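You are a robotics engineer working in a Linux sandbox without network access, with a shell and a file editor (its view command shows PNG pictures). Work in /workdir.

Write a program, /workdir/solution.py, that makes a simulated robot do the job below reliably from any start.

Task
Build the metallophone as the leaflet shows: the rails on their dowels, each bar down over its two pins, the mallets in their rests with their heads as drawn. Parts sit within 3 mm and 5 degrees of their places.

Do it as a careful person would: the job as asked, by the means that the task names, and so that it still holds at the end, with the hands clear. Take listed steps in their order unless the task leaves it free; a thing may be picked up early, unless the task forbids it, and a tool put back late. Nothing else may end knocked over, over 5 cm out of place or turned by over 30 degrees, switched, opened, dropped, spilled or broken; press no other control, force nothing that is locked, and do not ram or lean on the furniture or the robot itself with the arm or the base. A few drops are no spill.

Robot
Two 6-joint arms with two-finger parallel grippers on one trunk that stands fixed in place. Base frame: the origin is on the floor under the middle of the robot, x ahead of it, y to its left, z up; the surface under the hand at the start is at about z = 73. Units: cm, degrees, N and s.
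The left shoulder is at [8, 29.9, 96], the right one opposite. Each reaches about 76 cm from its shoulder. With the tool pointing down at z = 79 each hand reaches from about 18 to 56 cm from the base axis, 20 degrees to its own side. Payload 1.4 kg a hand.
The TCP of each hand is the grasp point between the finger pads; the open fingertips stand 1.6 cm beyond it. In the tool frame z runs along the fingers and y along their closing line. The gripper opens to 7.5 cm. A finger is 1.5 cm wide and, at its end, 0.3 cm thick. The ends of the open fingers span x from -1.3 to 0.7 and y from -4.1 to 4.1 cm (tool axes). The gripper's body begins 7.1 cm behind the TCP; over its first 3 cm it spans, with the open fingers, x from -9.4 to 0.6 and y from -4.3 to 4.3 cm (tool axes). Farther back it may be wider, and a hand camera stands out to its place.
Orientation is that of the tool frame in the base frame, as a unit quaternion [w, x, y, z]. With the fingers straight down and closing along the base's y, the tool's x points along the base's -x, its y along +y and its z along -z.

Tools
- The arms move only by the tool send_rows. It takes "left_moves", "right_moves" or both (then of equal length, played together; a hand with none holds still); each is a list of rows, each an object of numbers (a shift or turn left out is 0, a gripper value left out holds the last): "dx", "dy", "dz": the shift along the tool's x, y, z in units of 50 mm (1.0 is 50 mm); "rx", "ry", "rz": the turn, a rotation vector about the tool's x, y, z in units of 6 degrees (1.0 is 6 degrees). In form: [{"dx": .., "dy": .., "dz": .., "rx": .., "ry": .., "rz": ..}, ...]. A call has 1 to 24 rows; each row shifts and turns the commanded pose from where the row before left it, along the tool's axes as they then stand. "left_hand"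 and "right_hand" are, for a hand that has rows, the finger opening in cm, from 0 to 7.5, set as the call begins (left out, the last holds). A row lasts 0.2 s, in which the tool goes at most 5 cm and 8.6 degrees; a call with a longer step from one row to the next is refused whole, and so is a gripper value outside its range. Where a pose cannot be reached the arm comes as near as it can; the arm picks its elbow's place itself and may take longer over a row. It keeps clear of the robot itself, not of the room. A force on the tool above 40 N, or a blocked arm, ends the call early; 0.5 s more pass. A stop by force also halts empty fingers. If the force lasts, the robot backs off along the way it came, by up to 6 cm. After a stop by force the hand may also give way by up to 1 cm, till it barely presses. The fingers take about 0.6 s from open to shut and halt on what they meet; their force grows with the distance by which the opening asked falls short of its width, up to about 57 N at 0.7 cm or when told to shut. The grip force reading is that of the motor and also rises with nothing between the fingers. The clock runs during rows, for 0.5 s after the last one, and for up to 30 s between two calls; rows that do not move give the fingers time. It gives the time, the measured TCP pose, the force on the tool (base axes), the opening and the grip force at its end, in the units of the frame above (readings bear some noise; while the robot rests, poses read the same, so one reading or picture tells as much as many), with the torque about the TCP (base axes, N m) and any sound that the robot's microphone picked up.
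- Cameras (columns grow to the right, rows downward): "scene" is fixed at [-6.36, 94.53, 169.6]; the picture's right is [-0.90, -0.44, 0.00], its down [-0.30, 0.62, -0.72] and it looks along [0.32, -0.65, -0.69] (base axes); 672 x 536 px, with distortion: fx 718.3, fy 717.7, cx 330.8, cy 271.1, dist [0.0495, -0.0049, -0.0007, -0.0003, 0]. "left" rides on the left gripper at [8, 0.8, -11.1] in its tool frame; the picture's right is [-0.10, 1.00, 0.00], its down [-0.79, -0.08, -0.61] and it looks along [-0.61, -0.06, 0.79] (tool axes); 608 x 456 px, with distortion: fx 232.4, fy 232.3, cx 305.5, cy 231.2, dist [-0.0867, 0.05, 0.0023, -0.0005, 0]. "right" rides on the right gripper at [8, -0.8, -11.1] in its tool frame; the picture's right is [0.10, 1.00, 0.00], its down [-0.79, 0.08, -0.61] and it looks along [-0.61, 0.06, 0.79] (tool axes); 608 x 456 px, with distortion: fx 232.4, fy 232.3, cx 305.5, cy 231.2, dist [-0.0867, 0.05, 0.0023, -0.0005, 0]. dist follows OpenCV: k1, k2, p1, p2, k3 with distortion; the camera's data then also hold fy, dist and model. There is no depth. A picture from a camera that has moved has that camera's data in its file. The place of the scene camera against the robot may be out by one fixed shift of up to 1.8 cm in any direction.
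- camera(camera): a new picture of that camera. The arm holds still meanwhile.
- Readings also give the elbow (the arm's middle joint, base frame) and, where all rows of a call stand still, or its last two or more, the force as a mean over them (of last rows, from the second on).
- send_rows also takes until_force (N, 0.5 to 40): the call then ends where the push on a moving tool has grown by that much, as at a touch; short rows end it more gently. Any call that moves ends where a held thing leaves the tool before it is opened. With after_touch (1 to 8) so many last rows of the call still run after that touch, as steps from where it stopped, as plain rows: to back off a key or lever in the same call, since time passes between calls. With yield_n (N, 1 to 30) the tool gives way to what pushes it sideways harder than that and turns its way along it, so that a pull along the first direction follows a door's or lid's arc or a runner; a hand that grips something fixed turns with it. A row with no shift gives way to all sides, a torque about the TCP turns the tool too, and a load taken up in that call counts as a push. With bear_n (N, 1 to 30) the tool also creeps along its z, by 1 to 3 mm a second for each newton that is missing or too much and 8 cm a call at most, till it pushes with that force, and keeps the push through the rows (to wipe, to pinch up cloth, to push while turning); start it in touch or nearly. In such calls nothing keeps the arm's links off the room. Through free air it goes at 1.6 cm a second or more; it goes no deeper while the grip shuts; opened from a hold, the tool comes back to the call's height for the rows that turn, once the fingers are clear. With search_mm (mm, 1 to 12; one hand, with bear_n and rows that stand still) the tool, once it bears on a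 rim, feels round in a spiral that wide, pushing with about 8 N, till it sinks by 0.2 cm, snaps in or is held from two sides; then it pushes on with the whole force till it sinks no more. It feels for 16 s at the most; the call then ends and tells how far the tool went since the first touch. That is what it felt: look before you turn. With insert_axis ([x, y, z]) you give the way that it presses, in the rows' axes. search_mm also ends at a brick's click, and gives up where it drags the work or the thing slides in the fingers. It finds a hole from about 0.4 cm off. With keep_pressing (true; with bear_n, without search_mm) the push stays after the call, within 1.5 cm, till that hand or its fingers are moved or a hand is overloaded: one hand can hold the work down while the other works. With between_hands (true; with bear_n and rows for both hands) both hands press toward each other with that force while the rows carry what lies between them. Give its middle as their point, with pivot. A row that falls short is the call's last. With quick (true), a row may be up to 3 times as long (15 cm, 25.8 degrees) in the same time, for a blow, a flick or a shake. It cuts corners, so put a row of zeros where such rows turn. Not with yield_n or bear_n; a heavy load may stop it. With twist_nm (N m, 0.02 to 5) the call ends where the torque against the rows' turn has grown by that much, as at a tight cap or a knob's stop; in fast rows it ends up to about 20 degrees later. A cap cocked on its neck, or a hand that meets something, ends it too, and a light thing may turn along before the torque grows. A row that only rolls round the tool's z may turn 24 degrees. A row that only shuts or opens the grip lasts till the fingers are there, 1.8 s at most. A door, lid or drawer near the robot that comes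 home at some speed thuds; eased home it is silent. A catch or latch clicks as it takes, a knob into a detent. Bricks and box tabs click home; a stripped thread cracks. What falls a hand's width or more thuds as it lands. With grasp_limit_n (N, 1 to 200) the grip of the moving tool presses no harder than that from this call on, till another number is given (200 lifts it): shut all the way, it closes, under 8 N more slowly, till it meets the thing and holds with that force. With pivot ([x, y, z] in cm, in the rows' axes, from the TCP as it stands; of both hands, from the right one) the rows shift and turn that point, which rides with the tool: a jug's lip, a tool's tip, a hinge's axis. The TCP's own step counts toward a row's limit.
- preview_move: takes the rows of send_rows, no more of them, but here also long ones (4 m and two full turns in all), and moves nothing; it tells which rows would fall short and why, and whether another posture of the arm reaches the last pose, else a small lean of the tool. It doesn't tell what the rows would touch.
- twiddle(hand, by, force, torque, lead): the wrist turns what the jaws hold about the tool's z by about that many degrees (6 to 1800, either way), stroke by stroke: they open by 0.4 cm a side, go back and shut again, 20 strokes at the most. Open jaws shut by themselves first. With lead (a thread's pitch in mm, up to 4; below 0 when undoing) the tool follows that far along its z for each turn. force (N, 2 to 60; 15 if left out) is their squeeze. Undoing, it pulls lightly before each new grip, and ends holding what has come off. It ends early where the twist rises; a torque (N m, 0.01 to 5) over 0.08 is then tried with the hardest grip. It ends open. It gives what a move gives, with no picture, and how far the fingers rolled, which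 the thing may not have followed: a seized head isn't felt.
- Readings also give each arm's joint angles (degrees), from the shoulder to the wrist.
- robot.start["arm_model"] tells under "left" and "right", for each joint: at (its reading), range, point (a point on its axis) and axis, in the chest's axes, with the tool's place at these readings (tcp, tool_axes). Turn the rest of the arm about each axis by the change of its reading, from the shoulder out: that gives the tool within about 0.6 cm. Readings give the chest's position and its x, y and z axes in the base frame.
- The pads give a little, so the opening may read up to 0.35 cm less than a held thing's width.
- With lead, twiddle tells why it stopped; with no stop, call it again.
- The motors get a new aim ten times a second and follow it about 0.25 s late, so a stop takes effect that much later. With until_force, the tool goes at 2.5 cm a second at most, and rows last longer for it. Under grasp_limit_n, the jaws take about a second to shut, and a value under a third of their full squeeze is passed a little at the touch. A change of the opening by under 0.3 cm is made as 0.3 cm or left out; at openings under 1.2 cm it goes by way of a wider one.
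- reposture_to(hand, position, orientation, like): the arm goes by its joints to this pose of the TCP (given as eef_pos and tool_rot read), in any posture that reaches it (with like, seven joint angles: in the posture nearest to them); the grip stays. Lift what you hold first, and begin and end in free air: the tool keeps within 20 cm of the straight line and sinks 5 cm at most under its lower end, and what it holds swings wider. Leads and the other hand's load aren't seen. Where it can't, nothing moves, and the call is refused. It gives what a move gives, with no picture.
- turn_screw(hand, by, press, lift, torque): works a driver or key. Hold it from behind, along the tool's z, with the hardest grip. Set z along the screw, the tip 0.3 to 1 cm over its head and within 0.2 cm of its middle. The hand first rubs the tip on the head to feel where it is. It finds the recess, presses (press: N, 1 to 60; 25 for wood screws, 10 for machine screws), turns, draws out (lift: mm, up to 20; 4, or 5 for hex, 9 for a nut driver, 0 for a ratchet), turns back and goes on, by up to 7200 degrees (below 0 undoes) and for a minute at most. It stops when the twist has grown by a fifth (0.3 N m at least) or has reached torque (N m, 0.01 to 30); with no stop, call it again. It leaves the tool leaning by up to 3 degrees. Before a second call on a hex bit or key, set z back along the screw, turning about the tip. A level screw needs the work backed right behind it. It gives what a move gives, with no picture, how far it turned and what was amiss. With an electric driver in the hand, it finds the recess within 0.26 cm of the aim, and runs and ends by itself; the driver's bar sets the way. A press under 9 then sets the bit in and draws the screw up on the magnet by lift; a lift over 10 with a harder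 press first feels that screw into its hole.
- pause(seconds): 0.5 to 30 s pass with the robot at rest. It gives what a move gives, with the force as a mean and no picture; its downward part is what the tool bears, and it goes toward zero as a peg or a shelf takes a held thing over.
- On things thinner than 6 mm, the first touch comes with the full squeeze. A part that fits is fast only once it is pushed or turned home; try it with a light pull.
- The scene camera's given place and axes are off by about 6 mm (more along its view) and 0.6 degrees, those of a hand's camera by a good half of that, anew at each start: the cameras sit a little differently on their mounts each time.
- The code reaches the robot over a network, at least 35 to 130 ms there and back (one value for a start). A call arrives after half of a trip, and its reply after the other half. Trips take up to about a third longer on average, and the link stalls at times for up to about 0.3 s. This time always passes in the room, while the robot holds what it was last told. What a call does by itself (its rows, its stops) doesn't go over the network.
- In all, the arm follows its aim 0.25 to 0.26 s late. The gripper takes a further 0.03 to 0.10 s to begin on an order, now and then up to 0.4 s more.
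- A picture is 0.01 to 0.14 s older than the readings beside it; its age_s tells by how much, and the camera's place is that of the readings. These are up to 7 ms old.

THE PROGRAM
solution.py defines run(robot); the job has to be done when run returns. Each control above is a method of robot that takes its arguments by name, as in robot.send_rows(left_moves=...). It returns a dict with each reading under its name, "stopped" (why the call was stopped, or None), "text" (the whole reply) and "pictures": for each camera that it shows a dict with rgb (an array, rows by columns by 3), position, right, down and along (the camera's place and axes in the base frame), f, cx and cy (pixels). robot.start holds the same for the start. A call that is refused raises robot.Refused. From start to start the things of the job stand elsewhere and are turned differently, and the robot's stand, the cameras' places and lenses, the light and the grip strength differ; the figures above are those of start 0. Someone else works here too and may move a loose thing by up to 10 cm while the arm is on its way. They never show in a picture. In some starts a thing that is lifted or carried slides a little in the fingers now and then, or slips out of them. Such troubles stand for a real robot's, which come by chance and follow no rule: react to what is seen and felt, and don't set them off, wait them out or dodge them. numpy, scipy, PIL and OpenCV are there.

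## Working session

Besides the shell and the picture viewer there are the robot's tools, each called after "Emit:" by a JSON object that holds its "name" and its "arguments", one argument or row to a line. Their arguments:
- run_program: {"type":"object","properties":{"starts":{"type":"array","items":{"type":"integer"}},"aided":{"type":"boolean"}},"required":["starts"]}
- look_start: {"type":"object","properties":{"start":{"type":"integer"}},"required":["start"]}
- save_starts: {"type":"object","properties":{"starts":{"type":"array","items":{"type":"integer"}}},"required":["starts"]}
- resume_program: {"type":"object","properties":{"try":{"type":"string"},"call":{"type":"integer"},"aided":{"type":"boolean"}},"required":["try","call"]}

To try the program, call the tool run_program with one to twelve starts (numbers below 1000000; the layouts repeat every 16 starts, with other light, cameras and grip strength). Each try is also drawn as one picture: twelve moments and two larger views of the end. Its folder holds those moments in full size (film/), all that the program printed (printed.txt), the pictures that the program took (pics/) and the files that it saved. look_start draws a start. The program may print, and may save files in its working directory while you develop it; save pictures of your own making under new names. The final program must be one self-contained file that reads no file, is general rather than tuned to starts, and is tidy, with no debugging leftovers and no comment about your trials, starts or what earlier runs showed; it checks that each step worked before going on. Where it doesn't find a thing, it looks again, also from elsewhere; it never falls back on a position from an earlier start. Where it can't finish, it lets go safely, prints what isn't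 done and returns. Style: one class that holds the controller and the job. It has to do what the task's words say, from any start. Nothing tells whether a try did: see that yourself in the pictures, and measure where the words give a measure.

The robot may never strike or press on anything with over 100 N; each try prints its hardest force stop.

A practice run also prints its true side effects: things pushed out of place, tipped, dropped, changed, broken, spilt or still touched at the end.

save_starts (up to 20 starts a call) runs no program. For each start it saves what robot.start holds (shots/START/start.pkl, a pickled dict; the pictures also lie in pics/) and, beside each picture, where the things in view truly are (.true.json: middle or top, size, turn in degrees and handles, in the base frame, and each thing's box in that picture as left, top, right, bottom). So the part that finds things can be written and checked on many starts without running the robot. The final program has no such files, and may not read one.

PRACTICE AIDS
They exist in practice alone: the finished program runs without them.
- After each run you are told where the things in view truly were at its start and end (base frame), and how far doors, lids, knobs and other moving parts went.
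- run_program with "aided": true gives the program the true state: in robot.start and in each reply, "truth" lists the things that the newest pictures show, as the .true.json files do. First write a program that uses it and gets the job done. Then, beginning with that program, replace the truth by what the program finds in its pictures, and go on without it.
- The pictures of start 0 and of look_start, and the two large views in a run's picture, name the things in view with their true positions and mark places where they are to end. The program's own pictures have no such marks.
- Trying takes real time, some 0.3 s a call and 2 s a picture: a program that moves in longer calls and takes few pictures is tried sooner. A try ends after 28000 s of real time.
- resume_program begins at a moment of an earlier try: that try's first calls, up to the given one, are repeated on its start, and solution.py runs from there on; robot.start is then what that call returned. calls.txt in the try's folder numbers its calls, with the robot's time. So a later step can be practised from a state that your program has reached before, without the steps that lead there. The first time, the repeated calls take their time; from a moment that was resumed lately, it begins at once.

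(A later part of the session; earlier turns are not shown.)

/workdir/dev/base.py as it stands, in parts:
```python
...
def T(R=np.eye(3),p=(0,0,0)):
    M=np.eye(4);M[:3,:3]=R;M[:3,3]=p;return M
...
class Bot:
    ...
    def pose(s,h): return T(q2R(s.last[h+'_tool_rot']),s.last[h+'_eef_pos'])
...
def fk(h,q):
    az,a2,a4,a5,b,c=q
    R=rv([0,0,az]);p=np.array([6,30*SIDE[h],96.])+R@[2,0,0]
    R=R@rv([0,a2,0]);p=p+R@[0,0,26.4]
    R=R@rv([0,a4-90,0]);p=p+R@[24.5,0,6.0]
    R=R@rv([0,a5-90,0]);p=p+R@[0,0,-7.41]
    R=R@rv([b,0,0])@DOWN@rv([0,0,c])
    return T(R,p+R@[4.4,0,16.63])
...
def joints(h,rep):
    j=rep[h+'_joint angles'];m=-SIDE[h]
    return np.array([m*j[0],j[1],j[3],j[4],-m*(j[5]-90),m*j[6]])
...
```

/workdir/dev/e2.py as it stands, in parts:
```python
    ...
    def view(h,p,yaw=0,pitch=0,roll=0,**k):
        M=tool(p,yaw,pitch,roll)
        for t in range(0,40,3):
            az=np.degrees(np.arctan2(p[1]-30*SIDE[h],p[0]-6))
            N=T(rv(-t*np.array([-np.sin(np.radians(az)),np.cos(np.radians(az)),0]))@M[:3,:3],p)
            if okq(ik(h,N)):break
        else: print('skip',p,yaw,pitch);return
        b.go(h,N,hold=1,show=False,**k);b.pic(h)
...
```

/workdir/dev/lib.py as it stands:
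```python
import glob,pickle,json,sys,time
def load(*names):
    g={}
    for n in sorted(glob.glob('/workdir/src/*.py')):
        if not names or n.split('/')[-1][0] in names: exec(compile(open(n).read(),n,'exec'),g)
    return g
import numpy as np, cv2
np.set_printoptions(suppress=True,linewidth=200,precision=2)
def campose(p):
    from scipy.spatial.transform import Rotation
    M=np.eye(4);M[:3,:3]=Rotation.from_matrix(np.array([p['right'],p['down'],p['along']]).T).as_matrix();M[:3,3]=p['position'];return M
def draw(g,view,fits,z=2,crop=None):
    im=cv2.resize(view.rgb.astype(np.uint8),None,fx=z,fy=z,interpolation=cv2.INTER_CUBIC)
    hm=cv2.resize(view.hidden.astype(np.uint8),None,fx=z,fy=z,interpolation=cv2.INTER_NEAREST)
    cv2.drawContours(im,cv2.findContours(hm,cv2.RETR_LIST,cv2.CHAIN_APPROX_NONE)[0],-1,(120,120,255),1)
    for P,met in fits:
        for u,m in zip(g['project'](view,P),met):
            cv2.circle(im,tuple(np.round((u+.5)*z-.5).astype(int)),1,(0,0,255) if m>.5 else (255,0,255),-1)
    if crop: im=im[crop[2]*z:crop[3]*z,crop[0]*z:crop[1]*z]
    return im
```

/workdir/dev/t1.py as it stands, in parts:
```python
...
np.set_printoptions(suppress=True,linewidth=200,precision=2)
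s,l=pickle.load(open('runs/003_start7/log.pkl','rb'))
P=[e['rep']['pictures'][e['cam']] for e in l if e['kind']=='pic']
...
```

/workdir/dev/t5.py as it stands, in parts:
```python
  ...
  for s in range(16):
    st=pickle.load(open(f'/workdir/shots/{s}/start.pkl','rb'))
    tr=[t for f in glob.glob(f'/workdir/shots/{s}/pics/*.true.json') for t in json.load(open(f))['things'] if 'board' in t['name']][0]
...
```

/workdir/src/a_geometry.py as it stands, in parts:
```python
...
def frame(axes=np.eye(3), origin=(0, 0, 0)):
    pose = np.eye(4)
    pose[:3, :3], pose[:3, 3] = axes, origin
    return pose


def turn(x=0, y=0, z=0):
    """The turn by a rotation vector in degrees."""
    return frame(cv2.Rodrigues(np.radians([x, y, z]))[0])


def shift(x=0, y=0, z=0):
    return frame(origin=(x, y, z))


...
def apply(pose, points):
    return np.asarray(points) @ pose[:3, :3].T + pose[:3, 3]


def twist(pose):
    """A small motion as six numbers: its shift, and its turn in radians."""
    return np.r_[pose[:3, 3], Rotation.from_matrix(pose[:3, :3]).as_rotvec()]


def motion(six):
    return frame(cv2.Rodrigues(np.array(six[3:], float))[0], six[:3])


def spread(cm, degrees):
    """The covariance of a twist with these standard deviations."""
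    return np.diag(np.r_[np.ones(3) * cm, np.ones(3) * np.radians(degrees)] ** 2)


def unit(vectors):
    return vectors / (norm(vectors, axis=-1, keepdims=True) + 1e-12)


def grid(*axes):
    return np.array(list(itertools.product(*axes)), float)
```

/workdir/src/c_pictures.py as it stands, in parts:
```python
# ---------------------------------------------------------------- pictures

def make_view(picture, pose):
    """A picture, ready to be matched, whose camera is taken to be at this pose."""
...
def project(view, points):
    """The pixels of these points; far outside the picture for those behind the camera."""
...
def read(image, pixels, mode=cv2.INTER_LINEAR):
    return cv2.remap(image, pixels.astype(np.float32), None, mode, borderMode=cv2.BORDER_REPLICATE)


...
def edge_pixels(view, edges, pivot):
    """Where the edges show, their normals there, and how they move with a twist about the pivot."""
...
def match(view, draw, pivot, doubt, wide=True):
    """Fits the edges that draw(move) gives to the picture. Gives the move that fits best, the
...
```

```bash
cd /workdir/dev; cat > t6.py <<'E'
from lib import *
g=load();globals().update(g)
from scipy.optimize import least_squares
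def mount(side):
    right=unit(np.array([-0.0974*side,0.9953,0]));along=unit(np.array([-0.609,-0.0596*side,0.791]))
    down=unit(np.cross(along,right));return frame(np.c_[np.cross(down,along),down,along],(8,.8*side,-11.1))
SIDE=dict(left=1,right=-1)
pics=[]
for s in range(16):
    st=pickle.load(open(f'/workdir/shots/{s}/start.pkl','rb'))
    for h in SIDE:pics.append((s,h,st['pictures'][h],st[h+'_width']))
for f,s in(('006_start0',0),('003_start7',7),('004_start7',7)):
    st,l=pickle.load(open(f'/workdir/runs/{f}/log.pkl','rb'));last=st;seen={}
    for e in l:
        if e['kind']!='pic':last=e['rep']
        elif e['cam']!='scene' and e['tag'] not in('side','back'):
            k=(e['cam'],round(last[e['cam']+'_width']));seen[k]=seen.get(k,0)+1
            if seen[k]<3 and k[1]>0:pics.append((s,e['cam'],e['rep']['pictures'][e['cam']],last[e['cam']+'_width']))
print(len(pics))
Z=np.array([1.4,.6,-.3,-1.2,-2.1,-3,-3.9,-4.8]);ZI=np.array([1.2,0,-1.5,-3,-4])
p0=np.r_[[.15,.3,.5,.8,1.2,1.6,2,2.3],np.full(8,.7),[-.3,-1.4,-2.9,-4.4,-6]]
def model(p,w):
    P=[];D=[]
    for s in(1,-1):
        for line,sg in((np.c_[p[8:16],s*(w/2+p[:8]),Z],1),(np.c_[p[16:],np.full(5,s*w/2),ZI],-1)):
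            for a,b in zip(line,line[1:]):
                n=3 if sg>0 else 5
                P.append(a+(b-a)*((np.arange(n)+.5)/n)[:,None]);D.append(np.tile(unit(b-a)*s*sg,(n,1)))
    return np.vstack(P),np.vstack(D)
cams={(s,h):np.zeros(6) for s,h,_,_ in pics};views=[make_view(p,None) for _,_,p,_ in pics];p=p0.copy()
for it,wd in enumerate((5,4,3,2,1.5,1,1,1)):
    meas=[]
    for (s,h,pic,w),v in zip(pics,views):
        v.pose=motion(cams[s,h][[0,1,2,3,4,5]]*[1,1,1,0,0,0])@mount(SIDE[h])@motion(cams[s,h]*[0,0,0,1,1,1])
        P,D=model(p,w);e=SimpleNamespace(points=P,along=D);px,n,_=edge_pixels(v,e,np.eye(4))
        off=np.arange(-3*wd-1,3*wd+1.1,.25);strip=read(v.rgb,px[:,None]+off[:,None]*n[:,None],cv2.INTER_CUBIC).mean(2)
        gr=(strip[:,4:]-strip[:,:-4]);o=off[2:-2]
        if it==0 and s==0:print(np.sign(gr.sum(1)).sum())
        sg=-1;gr=np.maximum(sg*gr,0);sc=gr*np.exp(-.5*(o/(1.5*wd))**2);k=sc.argmax(1)
        W=np.maximum(gr-.5*gr[np.arange(len(k)),k][:,None],0)*(np.abs(o-o[k][:,None])<1.5)
        r=(W*o).sum(1)/(W.sum(1)+1e-9);ok=(gr[np.arange(len(k)),k]>10)&(px[:,1]<300)
        meas.append((px+r[:,None]*n,n,ok))
    keys=list(cams)
    def res(x):
        out=[(x[:21]-p0)/np.r_[np.ones(8),np.full(8,.15),np.ones(5)]*2,np.diff(x[8:16],2)*30]
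        for (s,h,pic,w),v,(u,n,ok) in zip(pics,views,meas):
            c=x[21+6*keys.index((s,h)):][:6]
            v.pose=motion(c*[1,1,1,0,0,0])@mount(SIDE[h])@motion(c*[0,0,0,1,1,1])
            out.append((((project(v,model(x,w)[0])-u)*n).sum(1)*ok))
        out=np.concatenate(out)
        return out
    x=np.r_[p,np.concatenate([cams[k] for k in keys])]
    pri=np.tile(np.r_[[.2]*3,[np.radians(.25)]*3],len(keys))
    for _ in range(2):
        r=res(x);J=np.zeros((len(r),len(x)))
        for j in range(21):d=np.zeros(len(x));d[j]=1e-4;J[:,j]=(res(x+d)-r)/1e-4
        own=np.r_[np.full(27,-1),np.concatenate([np.full(len(m[2]),keys.index(q[:2])) for q,m in zip(pics,meas)])]
        for j in range(6):
            d=np.zeros(len(x));d[21+j::6]=1e-4;c=(res(x+d)-r)/1e-4;i=np.flatnonzero(own>=0);J[i,21+6*own[i]+j]=c[i]
        w_=1/(1+(r/(.6*wd))**2);w_[:27]=1;H=J.T@(J*w_[:,None]);G=J.T@(w_*r)
        H[21:,21:]+=np.diag(1/pri**2);G[21:]+=x[21:]/pri**2;x=x-np.linalg.solve(H,G)
    p=x[:21];cams={k:x[21+6*i:27+6*i] for i,k in enumerate(keys)}
    print(it,np.median(np.abs(r[r!=0])),(r!=0).mean(),p)
C=np.array(list(cams.values()));C[:,3:]*=57.3;print(C.mean(0),C.std(0));print(C[:16])
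ims=[]
for i in(3,14,33,35,38,41):
    v=views[i];res(x);ims.append(draw(g,v,[(model(p,pics[i][3])[0],meas[i][2])],3,(150,460,170,330)))
cv2.imwrite('../v/a.png',np.vstack([np.hstack(ims[i:i+2]) for i in(0,2,4)])[:,:,::-1])
E
python t6.py
```

```text
57
-66.0
-68.0
-60.0
-58.0
-46.0
-48.0
-52.0
-80.0
-74.0
-60.0
-58.0
-56.0Traceback (most recent call last):
  File "/workdir/dev/t6.py", line 55, in <module>
    r=res(x);J=np.zeros((len(r),len(x)))
  File "/workdir/dev/t6.py", line 49, in res
    out.append((((project(v,model(x,w)[0])-u)*n).sum(1)*ok))
                            ~~~~~^^^^^
  File "/workdir/dev/t6.py", line 25, in model
    for line,sg in((np.c_[p[8:16],s*(w/2+p[:8]),Z],1),(np.c_[p[16:],np.full(5,s*w/2),ZI],-1)):
                                                       ~~~~~^^^^^^^^^^^^^^^^^^^^^^^^^^^^
    res = self.concatenate(tuple(objs), axis=axis)
ValueError: all the input array dimensions except for the concatenation axis must match exactly, but along dimension 0, the array at index 0 has size 197 and the array at index 1 has size 5
```

View /workdir/v/a.png

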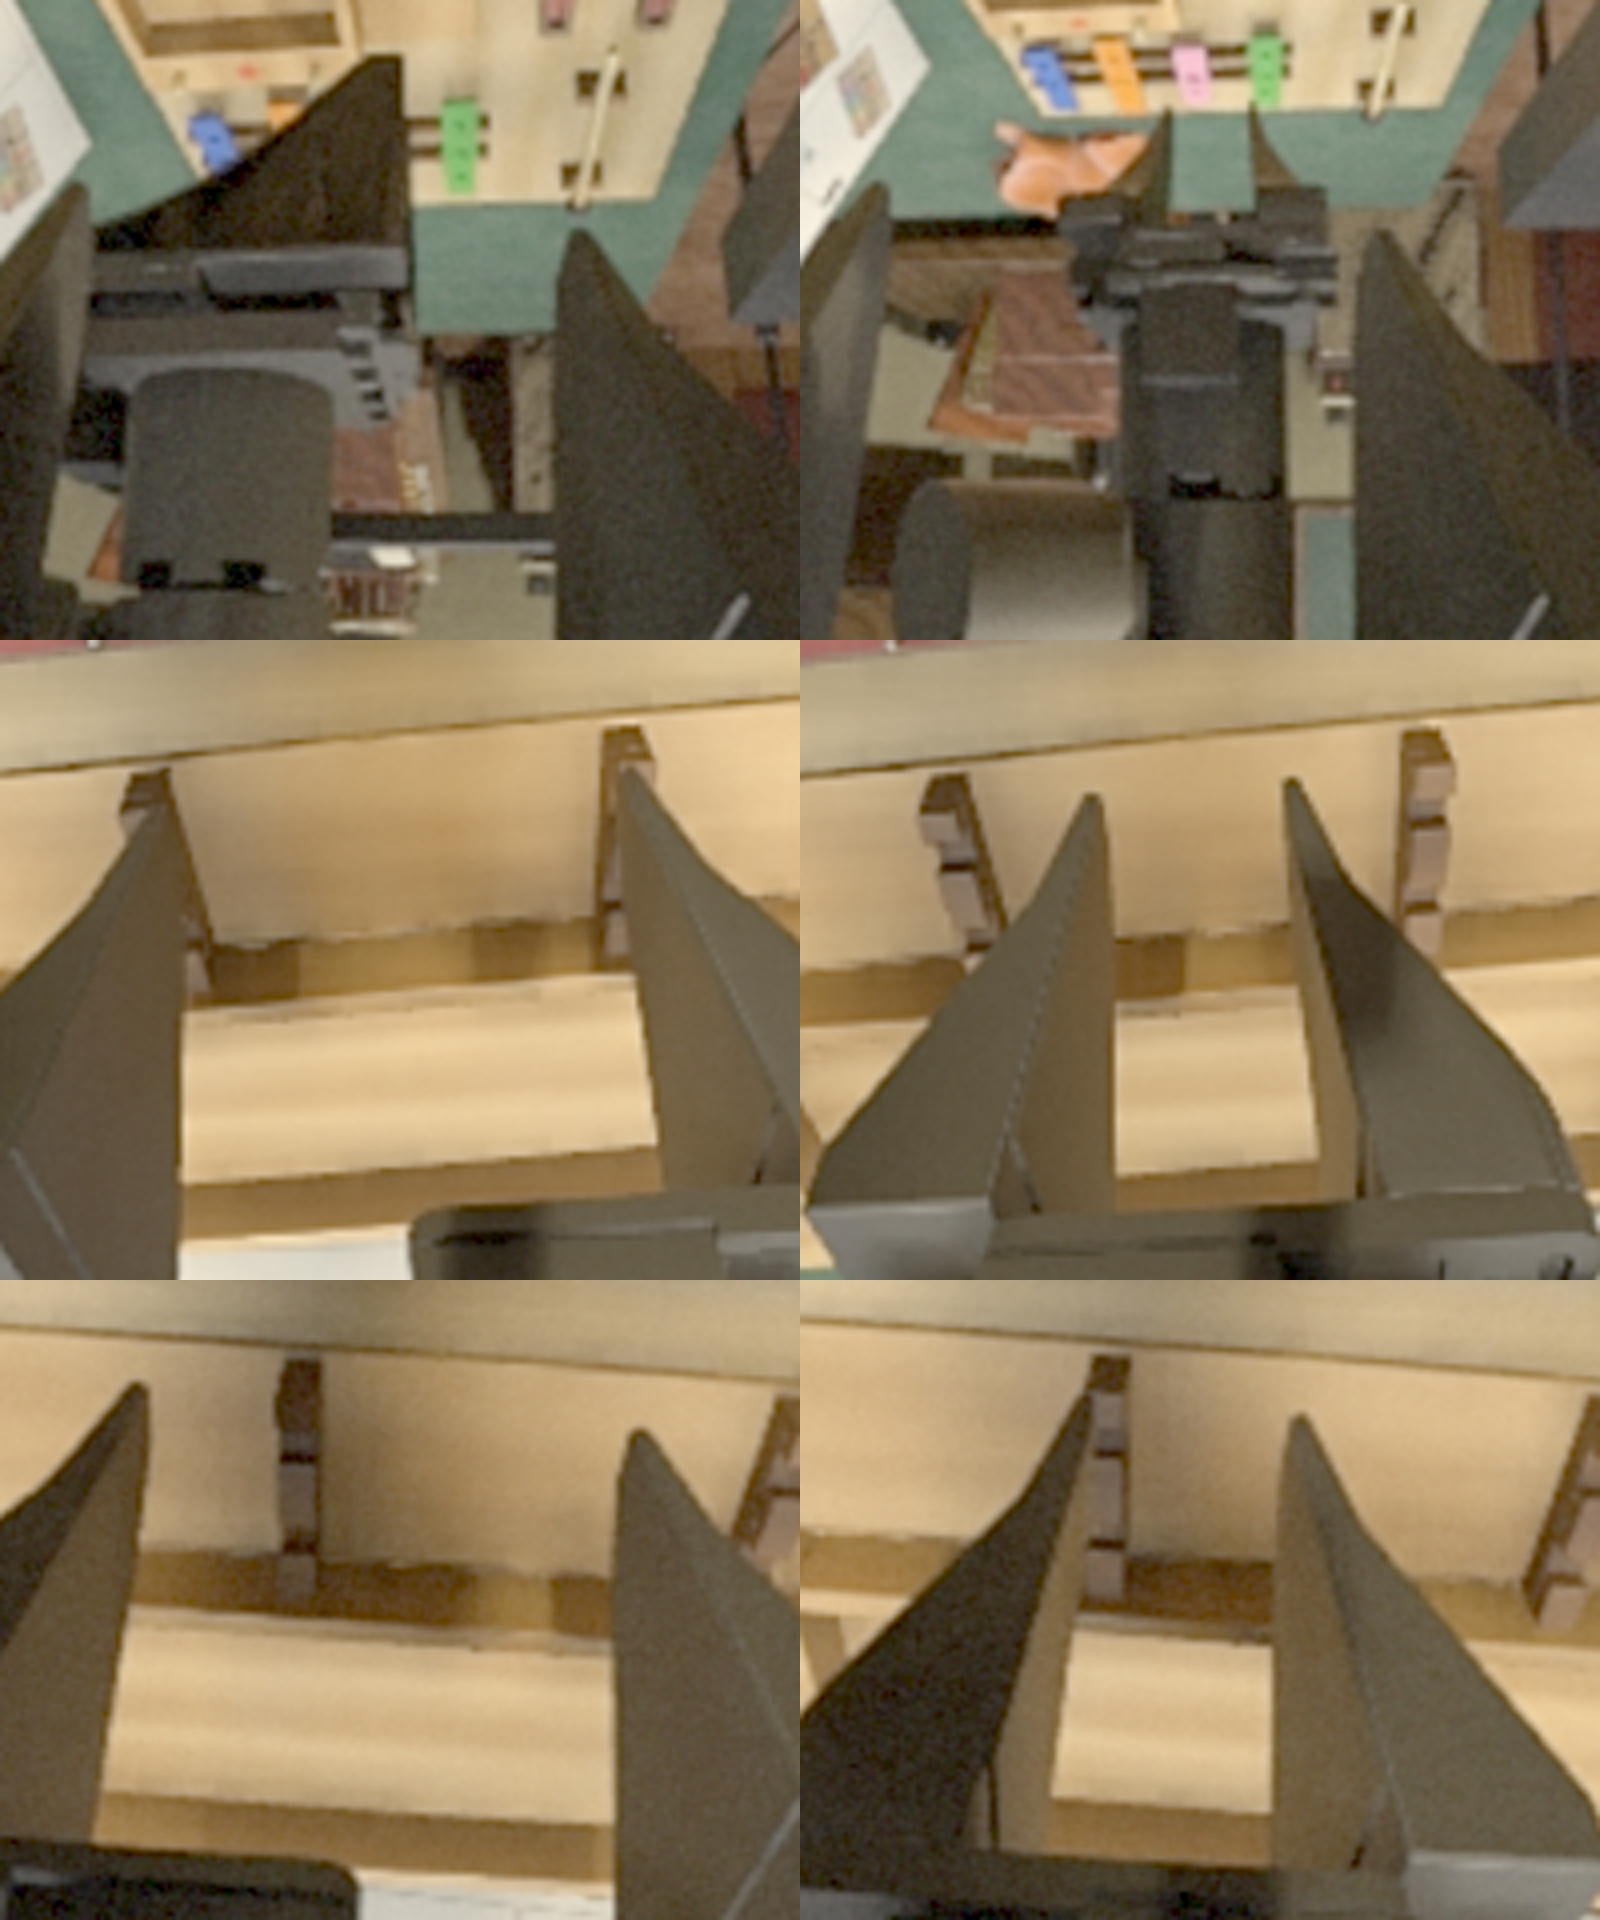

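```bash
cd /workdir/dev; sed -i 's/np.c_\[p\[16:\]/np.c_[p[16:21]/; s/        if it==0 and s==0:print.*//; s/,3,(150,460,170,330)/,2,(150,460,170,330)/' t6.py; python t6.py
```

```text
57
0 0.6873941104426211 0.8108912997234631 [ 0.17  0.38  0.57  0.74  1.15  1.5   1.87  2.18  0.74  0.71  0.67  0.65  0.64  0.65  0.67  0.7  -0.67 -1.77 -2.65 -3.52 -6.  ]
1 0.22518134281912414 0.8353541799617102 [ 0.27  0.43  0.58  0.74  1.11  1.47  1.84  2.2   0.66  0.66  0.66  0.66  0.67  0.67  0.68  0.7  -0.7  -1.74 -2.68 -3.61 -5.89]
2 0.18084012702122368 0.8274835141459264 [ 0.27  0.42  0.58  0.73  1.1   1.46  1.84  2.21  0.66  0.66  0.66  0.66  0.67  0.68  0.68  0.68 -0.68 -1.74 -2.68 -3.61 -5.93]
3 0.16294443781113208 0.8166347585620081 [ 0.27  0.42  0.58  0.73  1.09  1.46  1.84  2.21  0.66  0.66  0.66  0.66  0.67  0.68  0.68  0.68 -0.67 -1.73 -2.67 -3.6  -5.89]
4 0.16057244116928093 0.8121676239098065 [ 0.27  0.42  0.58  0.73  1.09  1.46  1.84  2.21  0.66  0.66  0.66  0.66  0.67  0.68  0.68  0.68 -0.66 -1.73 -2.67 -3.59 -5.91]
5 0.1592169279990692 0.8091895341416719 [ 0.27  0.42  0.58  0.73  1.09  1.46  1.84  2.21  0.66  0.66  0.65  0.66  0.67  0.68  0.68  0.68 -0.66 -1.73 -2.67 -3.58 -5.94]
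6 0.16001368068581603 0.8091895341416719 [ 0.27  0.42  0.58  0.73  1.09  1.46  1.83  2.2   0.66  0.66  0.65  0.66  0.67  0.68  0.68  0.68 -0.66 -1.73 -2.67 -3.58 -5.94]
7 0.16029486378652133 0.8091895341416719 [ 0.27  0.42  0.58  0.73  1.09  1.46  1.83  2.2   0.66  0.66  0.65  0.66  0.67  0.68  0.68  0.68 -0.66 -1.73 -2.67 -3.58 -5.94]
[0.06 0.07 0.02 0.02 0.07 0.03] [0.3  0.19 0.35 0.09 0.11 0.11]
[[ 0.61  0.14 -0.46 -0.07  0.23 -0.13]
 [-0.15  0.17  0.15  0.02  0.39 -0.21]
 [-0.31 -0.09  0.58  0.02  0.1   0.26]
 [-0.07  0.28  0.63 -0.02  0.15  0.04]
 [-0.11 -0.03  0.19 -0.04  0.04  0.11]
 [-0.21 -0.17 -0.28 -0.02  0.    0.15]
 [-0.2   0.17  0.6  -0.02  0.11  0.02]
 [-0.76  0.03  0.29 -0.11  0.04  0.16]
 [ 0.4  -0.26 -0.1   0.14 -0.08  0.1 ]
 [ 0.61 -0.14 -0.52  0.14 -0.06 -0.13]
 [ 0.11 -0.05 -0.24 -0.03 -0.09 -0.1 ]
 [ 0.25  0.06 -0.33  0.01  0.12  0.11]
 [ 0.02 -0.14 -0.    0.1  -0.05  0.05]
 [ 0.14 -0.21 -0.04  0.08 -0.02  0.07]
 [-0.2   0.45  0.49  0.17  0.19  0.04]
 [-0.21 -0.03  0.08 -0.31 -0.03  0.19]]
```

```bash
cd /workdir; python -c "
import pickle
for s in range(16):
    st=pickle.load(open(f'shots/{s}/start.pkl','rb'));print(st['chest position'],st['left_eef_pos'],st['right_eef_pos'],end=' | ')
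"
cat > src/d_arms.py <<'E'
# ---------------------------------------------------------------- hands and arms

SIDES = dict(left=1, right=-1)
DOWN = turn(y=180)
FINGER_FRONT, FINGER_END, WIDEST = 0.66, 1.6, 7.5
# Along a finger: z, the x of its back edge, and its thickness (tool axes).
FINGER = np.array([(1.6, -0.3, 0.24), (0, -1.73, 0.53), (-1.2, -2.48, 0.73), (-3, -3.58, 1.46),
                   (-4.8, -8.0, 2.2), (-6.3, -9.0, 2.7)])
JOINT_LIMITS = np.array([(-100, -80, 20, -87, -80, -117), (100, 110, 170, 87, 80, 117)])


def camera_mount(hand):
    side = SIDES[hand]
    along = unit(np.array([-0.609, -0.0596 * side, 0.791]))
    down = unit(np.cross(along, (-0.0974 * side, 0.9953, 0)))
    return frame(np.c_[np.cross(down, along), down, along], (8, 0.8 * side, -11.1))


def finger_sections(heights):
    return [np.interp(-heights, -FINGER[:, 0], FINGER[:, i]) for i in (1, 2)]


def finger_edges(tool, opening):
    """The outlines of both fingers as their own camera sees them, dark against what is behind."""
    rows = []
    for side in (1, -1):
        z = np.linspace(1.3, -4.5, 36)
        outer = np.c_[np.full_like(z, FINGER_FRONT), side * (opening / 2 + finger_sections(z)[1]), z]
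        z = np.linspace(-2.8, 1.2, 30)
        inner = np.c_[finger_sections(z)[0], np.full_like(z, side * opening / 2), z]
        rows += [np.c_[line, side * unit(np.gradient(line, axis=0))] for line in (outer, inner)]
    rows = np.vstack(rows)
    return SimpleNamespace(points=apply(tool, rows[:, :3]), along=rows[:, 3:] @ tool[:3, :3].T,
                           change=np.tile(unit(-np.ones(3)), (len(rows), 1)))


def hand_shadow(view, tool, opening):
    """The pixels that the hand itself covers."""
    mask = np.zeros(view.hidden.shape, np.uint8)
    pieces = [[(x, side * (opening / 2 + y), z) for z, back, thick in pair
               for x in (back, FINGER_FRONT) for y in (0, thick)]
              for side in (1, -1) for pair in zip(FINGER, FINGER[1:])]
    for piece in pieces + [grid((-9.4, 0.8), (-6.3, 6.3), (-5.4, -12.5))]:
        cv2.fillConvexPoly(mask, cv2.convexHull(project(view, apply(tool, piece)).astype(np.int32)), 1)
    return cv2.dilate(mask, np.ones((7, 7))) > 0


def hand_points(opening):
    """Points on the fingers, the gripper's body, the camera and the wrist, each with the room it needs."""
    rows = []
    heights = np.array([1.6, 1.2, 0.7, 0.2, -0.5, -1.2, -2, -3, -4, -4.8, -6])
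    for z, back, thick in zip(heights, *finger_sections(heights)):
        across = np.linspace(back, FINGER_FRONT, int((FINGER_FRONT - back) / (0.4 if z > -1 else 0.8)) + 2)
        for side in (1, -1):
            rows.append(grid(across, side * (opening / 2 + np.array([0, thick])), [z], [0.06 * (1.6 - z)]))
    rows.append(grid(np.linspace(-9.4, 0.7, 7), np.linspace(-6.2, 6.2, 9), (-7, -10), [0.9]))
    rows.append(grid((-7.5, -4.4, -1.3), (-3, 0, 3), (-13, -17, -21), [1.5]))
    rows.append(grid((7, 8.7, 10.4), (-2.4, -0.8, 0.8, 2.4), (-10.4, -12, -14), [0.9]))
    return np.vstack(rows)


def room(points, things):
    """The least distance of these points (x, y, z, room needed) from the things, less their room."""
    least = (points[:, 2] + 0.9 - points[:, 3]).min()
    for thing in things:
        local = apply(inv(thing.pose), points[:, :3])
        near = ((local > thing.solids[..., 0].min(0) - 3) & (local < thing.solids[..., 1].max(0) + 3)).all(1)
        if near.any():
            out = np.abs(local[near, None] - thing.solids.mean(2)) - np.ptp(thing.solids, axis=2) / 2
            distance = norm(np.maximum(out, 0), axis=2) + np.minimum(out.max(2), 0)
            least = min(least, (distance.min(1) - points[near, 3]).min())
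    return least


def links(hand, joints):
    """The frames of the six joints, each with its axis, and the tool's pose in the base frame."""
    swing, shoulder, elbow, wrist, lean, roll = joints
    steps = [shift(6, 30 * SIDES[hand], 96) @ turn(z=swing), shift(2) @ turn(y=shoulder),
             shift(z=26.4) @ turn(y=elbow - 90), shift(24.5, 0, 6) @ turn(y=wrist - 90),
             shift(z=-7.41) @ turn(x=lean), DOWN @ turn(z=roll), shift(4.4, 0, 16.63)]
    *frames, tool = itertools.accumulate(steps, np.matmul)
    return list(zip(frames, (2, 1, 1, 1, 0, 2))), tool


def tool_at(hand, joints):
    return links(hand, joints)[1]


def joints_at(hand, tools):
    """The joint angles for one or many poses of the tool in the base frame; nan beyond reach."""
    axes = tools[..., :3, :3]
    wrist = tools[..., :3, 3] - axes @ (4.4, 0, 16.63) - (6, 30 * SIDES[hand], 96)
    swing = np.arctan2(wrist[..., 1], wrist[..., 0])
    cos, sin = np.cos(swing)[..., None], np.sin(swing)[..., None]
    ahead, aside = cos * axes[..., 0, :] + sin * axes[..., 1, :], cos * axes[..., 1, :] - sin * axes[..., 0, :]
    slope = np.arctan2(-ahead[..., 2], -axes[..., 2, 2])
    out = np.hypot(wrist[..., 0], wrist[..., 1]) - 2 + 7.41 * np.sin(slope)
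    up = wrist[..., 2] + 7.41 * np.cos(slope)
    forearm = np.hypot(24.5, 6)
    cosine = (out ** 2 + up ** 2 - 26.4 ** 2 - forearm ** 2) / (2 * 26.4 * forearm)
    bend = np.arccos(np.where(np.abs(cosine) <= 1, cosine, np.nan))
    shoulder = np.arctan2(out, up) - np.arctan2(forearm * np.sin(bend), 26.4 + forearm * np.cos(bend))
    elbow = bend + np.arctan2(6, 24.5)
    return np.degrees(np.stack([swing, shoulder, elbow, slope + np.pi - shoulder - elbow,
                                np.arcsin(np.clip(aside[..., 2], -1, 1)),
                                np.arctan2(aside[..., 0], aside[..., 1])], -1))


def leeway(joints):
    """By how many degrees the joints keep off their limits; far below zero beyond reach."""
    gaps = np.minimum(joints - JOINT_LIMITS[0], JOINT_LIMITS[1] - joints) / (1, 1, 2.5, 1, 1, 1)
    return np.nan_to_num(gaps, nan=-99).min(-1)


def error_sources(hand, joints):
    """How the tool moves, in its own axes, with each joint and with a twist of the arm's base."""
    frames, tool = links(hand, joints)
    back = inv(tool)
    local = [(back @ pose, axis) for pose, axis in frames]
    by_joint = np.array([np.r_[np.cross(pose[:3, 3], pose[:3, axis]), pose[:3, axis]] for pose, axis in local]).T
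    base = back @ shift(6, 30 * SIDES[hand], 96)
    axes = base[:3, :3]
    return by_joint, np.block([[axes, np.cross(base[:3, 3], axes.T).T], [np.zeros((3, 3)), axes]])


def error_kernel(some, others):
    """The covariance between the reading errors of an arm at two lists of moments."""
    def gather(moments):
        return (np.array([getattr(m, key) for m in moments]) for key in ('joints', 'way', 'by_joint', 'by_base'))
    (joints, way, by_joint, by_base), (joints2, way2, by_joint2, by_base2) = gather(some), gather(others)
    alike = np.exp(-0.5 * (((joints[:, None] - joints2) / (40, 35, 45, 45, 40, 70)) ** 2).sum(2))
    recent = np.exp(-np.abs(way[:, None] - way2) / 25)
    variance = np.radians(1) ** 2 * (np.array([0.8, 0.8, 0.8, 1.5, 1.5, 2]) ** 2
                                     + (0.35 ** 2 * alike + 0.15 ** 2 * recent)[..., None])
    kernel = (np.einsum('iak,ijk,jbk->iajb', by_joint, variance, by_joint2)
              + np.einsum('iak,kl,jbl->iajb', by_base, spread(0.8, 0.8), by_base2, optimize=True)
              + spread(0.5, 2.2)[None, :, None] + np.einsum('ij,ab->iajb', alike, spread(0.08, 0.15)))
    return kernel.reshape(6 * len(some), -1)


E
cat > dev/t7.py <<'E'
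from lib import *
g=load();globals().update(g)
import base
rng=np.random.default_rng(0)
for i in range(3):
    q=np.array([10,40,70,60,5,30.])+rng.normal(0,15,6)
    M=tool_at('left',q);print(np.abs(M-base.fk('left',q)).max(),joints_at('left',M)-q)
    J,B=error_sources('left',q);d=rng.normal(0,.01,6);print(twist(inv(M)@tool_at('left',q+d))*100,J@np.radians(d)*100)
    P=shift(6,30,96);print(twist(inv(M)@P@motion(d/10)@inv(P)@M)*100,B@d*10)
print(len(hand_points(3)))
ims=[]
for s in range(16):
    st=pickle.load(open(f'/workdir/shots/{s}/start.pkl','rb'))
    for h in SIDES:
        v=make_view(st['pictures'][h],camera_mount(h));w=st[h+'_width']
        f=match(v,lambda m:finger_edges(m,w),camera_mount(h),spread(np.array([.2,.2,.4]),.2))
        m=inv(f.move)@camera_mount(h)
        if s<8:print(s,h,'%.2f'%f.score,m[:3,3]-camera_mount(h)[:3,3],f.move[:3,3])
        v.hidden=hand_shadow(v,f.move,w)
        if s==5:ims.append(draw(g,v,[(f.edges.points,f.met)],1))
cv2.imwrite('../v/a.png',np.hstack(ims)[:,:,::-1])
E
cd dev; python t7.py
```

```text
[0.02, -0.02, 96.01] [26.8, 28.95, 99.09] [27.19, -1.78, 96.24] | [0.01, -0.01, 96.0] [33.98, 20.31, 96.25] [26.66, -6.16, 96.24] | [-0.0, -0.01, 96.0] [22.96, 50.13, 96.16] [26.38, -6.82, 100.21] | [-0.0, 0.0, 96.0] [33.21, 27.25, 96.19] [26.96, -4.81, 98.25] | [0.0, -0.01, 96.0] [27.78, 57.48, 96.28] [26.98, -4.79, 96.2] | [-0.0, -0.0, 95.98] [27.73, 44.02, 96.18] [29.59, -15.44, 102.42] | [-0.01, -0.01, 95.99] [24.58, 48.26, 96.09] [26.11, -7.81, 101.09] | [0.01, -0.01, 96.01] [29.63, 15.53, 100.11] [30.44, -13.99, 101.46] | [-0.01, 0.01, 96.0] [27.89, 44.07, 99.0] [35.29, -17.74, 96.23] | [-0.01, -0.01, 95.99] [26.12, 46.09, 101.36] [31.84, -10.43, 96.29] | [-0.01, 0.0, 95.99] [30.98, 24.38, 99.91] [27.03, -4.63, 96.2] | [0.0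, 0.02, 95.98] [30.87, 31.38, 96.23] [27.15, -3.27, 96.24] | [-0.01, 0.01, 96.0] [32.41, 22.15, 96.19] [27.01, -4.77, 96.24] | [0.01, 0.01, 95.99] [28.39, 27.39, 96.2] [27.25, -3.69, 96.29] | [0.0, 0.02, 96.02] [30.92, 24.8, 96.22] [26.58, -6.31, 101.57] | [-0.0, -0.01, 96.0] [32.18, 22.83, 101.05] [32.23, -8.58, 96.24] | 2.842170943040401e-14 [ 0.  0.  0. -0. -0.  0.]
[-0.15  1.02  0.42 -0.   -0.02 -0.02] [-0.15  1.02  0.42 -0.   -0.02 -0.02]
[-1.04 -0.63 -1.02  0.09 -0.11 -0.  ] [-1.04 -0.63 -1.02  0.09 -0.11 -0.  ]
2.1316282072803006e-14 [ 0. -0.  0. -0. -0. -0.]
[ 1.06 -0.21  0.67  0.02  0.03 -0.  ] [ 1.06 -0.21  0.67  0.02  0.03 -0.  ]
[ 0.24  0.87 -0.31 -0.12  0.06  0.08] [ 0.24  0.87 -0.31 -0.12  0.06  0.08]
7.105427357601002e-15 [-0.  0. -0. -0.  0. -0.]
[-0.51 -0.73 -0.2   0.01 -0.    0.02] [-0.51 -0.73 -0.2   0.01 -0.    0.02]
[ 1.13  1.66 -0.32 -0.06  0.04  0.  ] [ 1.13  1.66 -0.32 -0.06  0.04  0.  ]
521
0 left 0.86 [ 0.6   0.22 -0.53] [-0.61 -0.22  0.52]
0 right 0.86 [-0.15  0.27  0.12] [ 0.13 -0.28 -0.12]
1 left 0.84 [-0.34 -0.09  0.61] [ 0.32  0.07 -0.63]
1 right 0.85 [-0.09  0.3   0.64] [ 0.08 -0.32 -0.65]
2 left 0.86 [-0.12 -0.03  0.17] [ 0.12  0.02 -0.18]
2 right 0.85 [-0.21 -0.18 -0.33] [0.21 0.17 0.33]
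3 left 0.82 [-0.25  0.18  0.66] [ 0.23 -0.19 -0.68]
3 right 0.85 [-0.79  0.03  0.32] [ 0.79 -0.04 -0.31]
4 left 0.85 [ 0.41 -0.26 -0.14] [-0.44  0.28  0.12]
4 right 0.86 [ 0.64 -0.15 -0.63] [-0.67  0.17  0.61]
5 left 0.86 [ 0.11 -0.06 -0.28] [-0.12  0.08  0.28]
5 right 0.85 [ 0.26  0.07 -0.39] [-0.27 -0.09  0.38]
6 left 0.86 [ 0.01 -0.14 -0.02] [-0.04  0.15  0.  ]
6 right 0.85 [ 0.14 -0.21 -0.09] [-0.16  0.21  0.08]
7 left 0.85 [-0.2   0.46  0.47] [ 0.18 -0.49 -0.49]
7 right 0.86 [-0.24 -0.04  0.01] [ 0.26  0.03 -0.  ]
```

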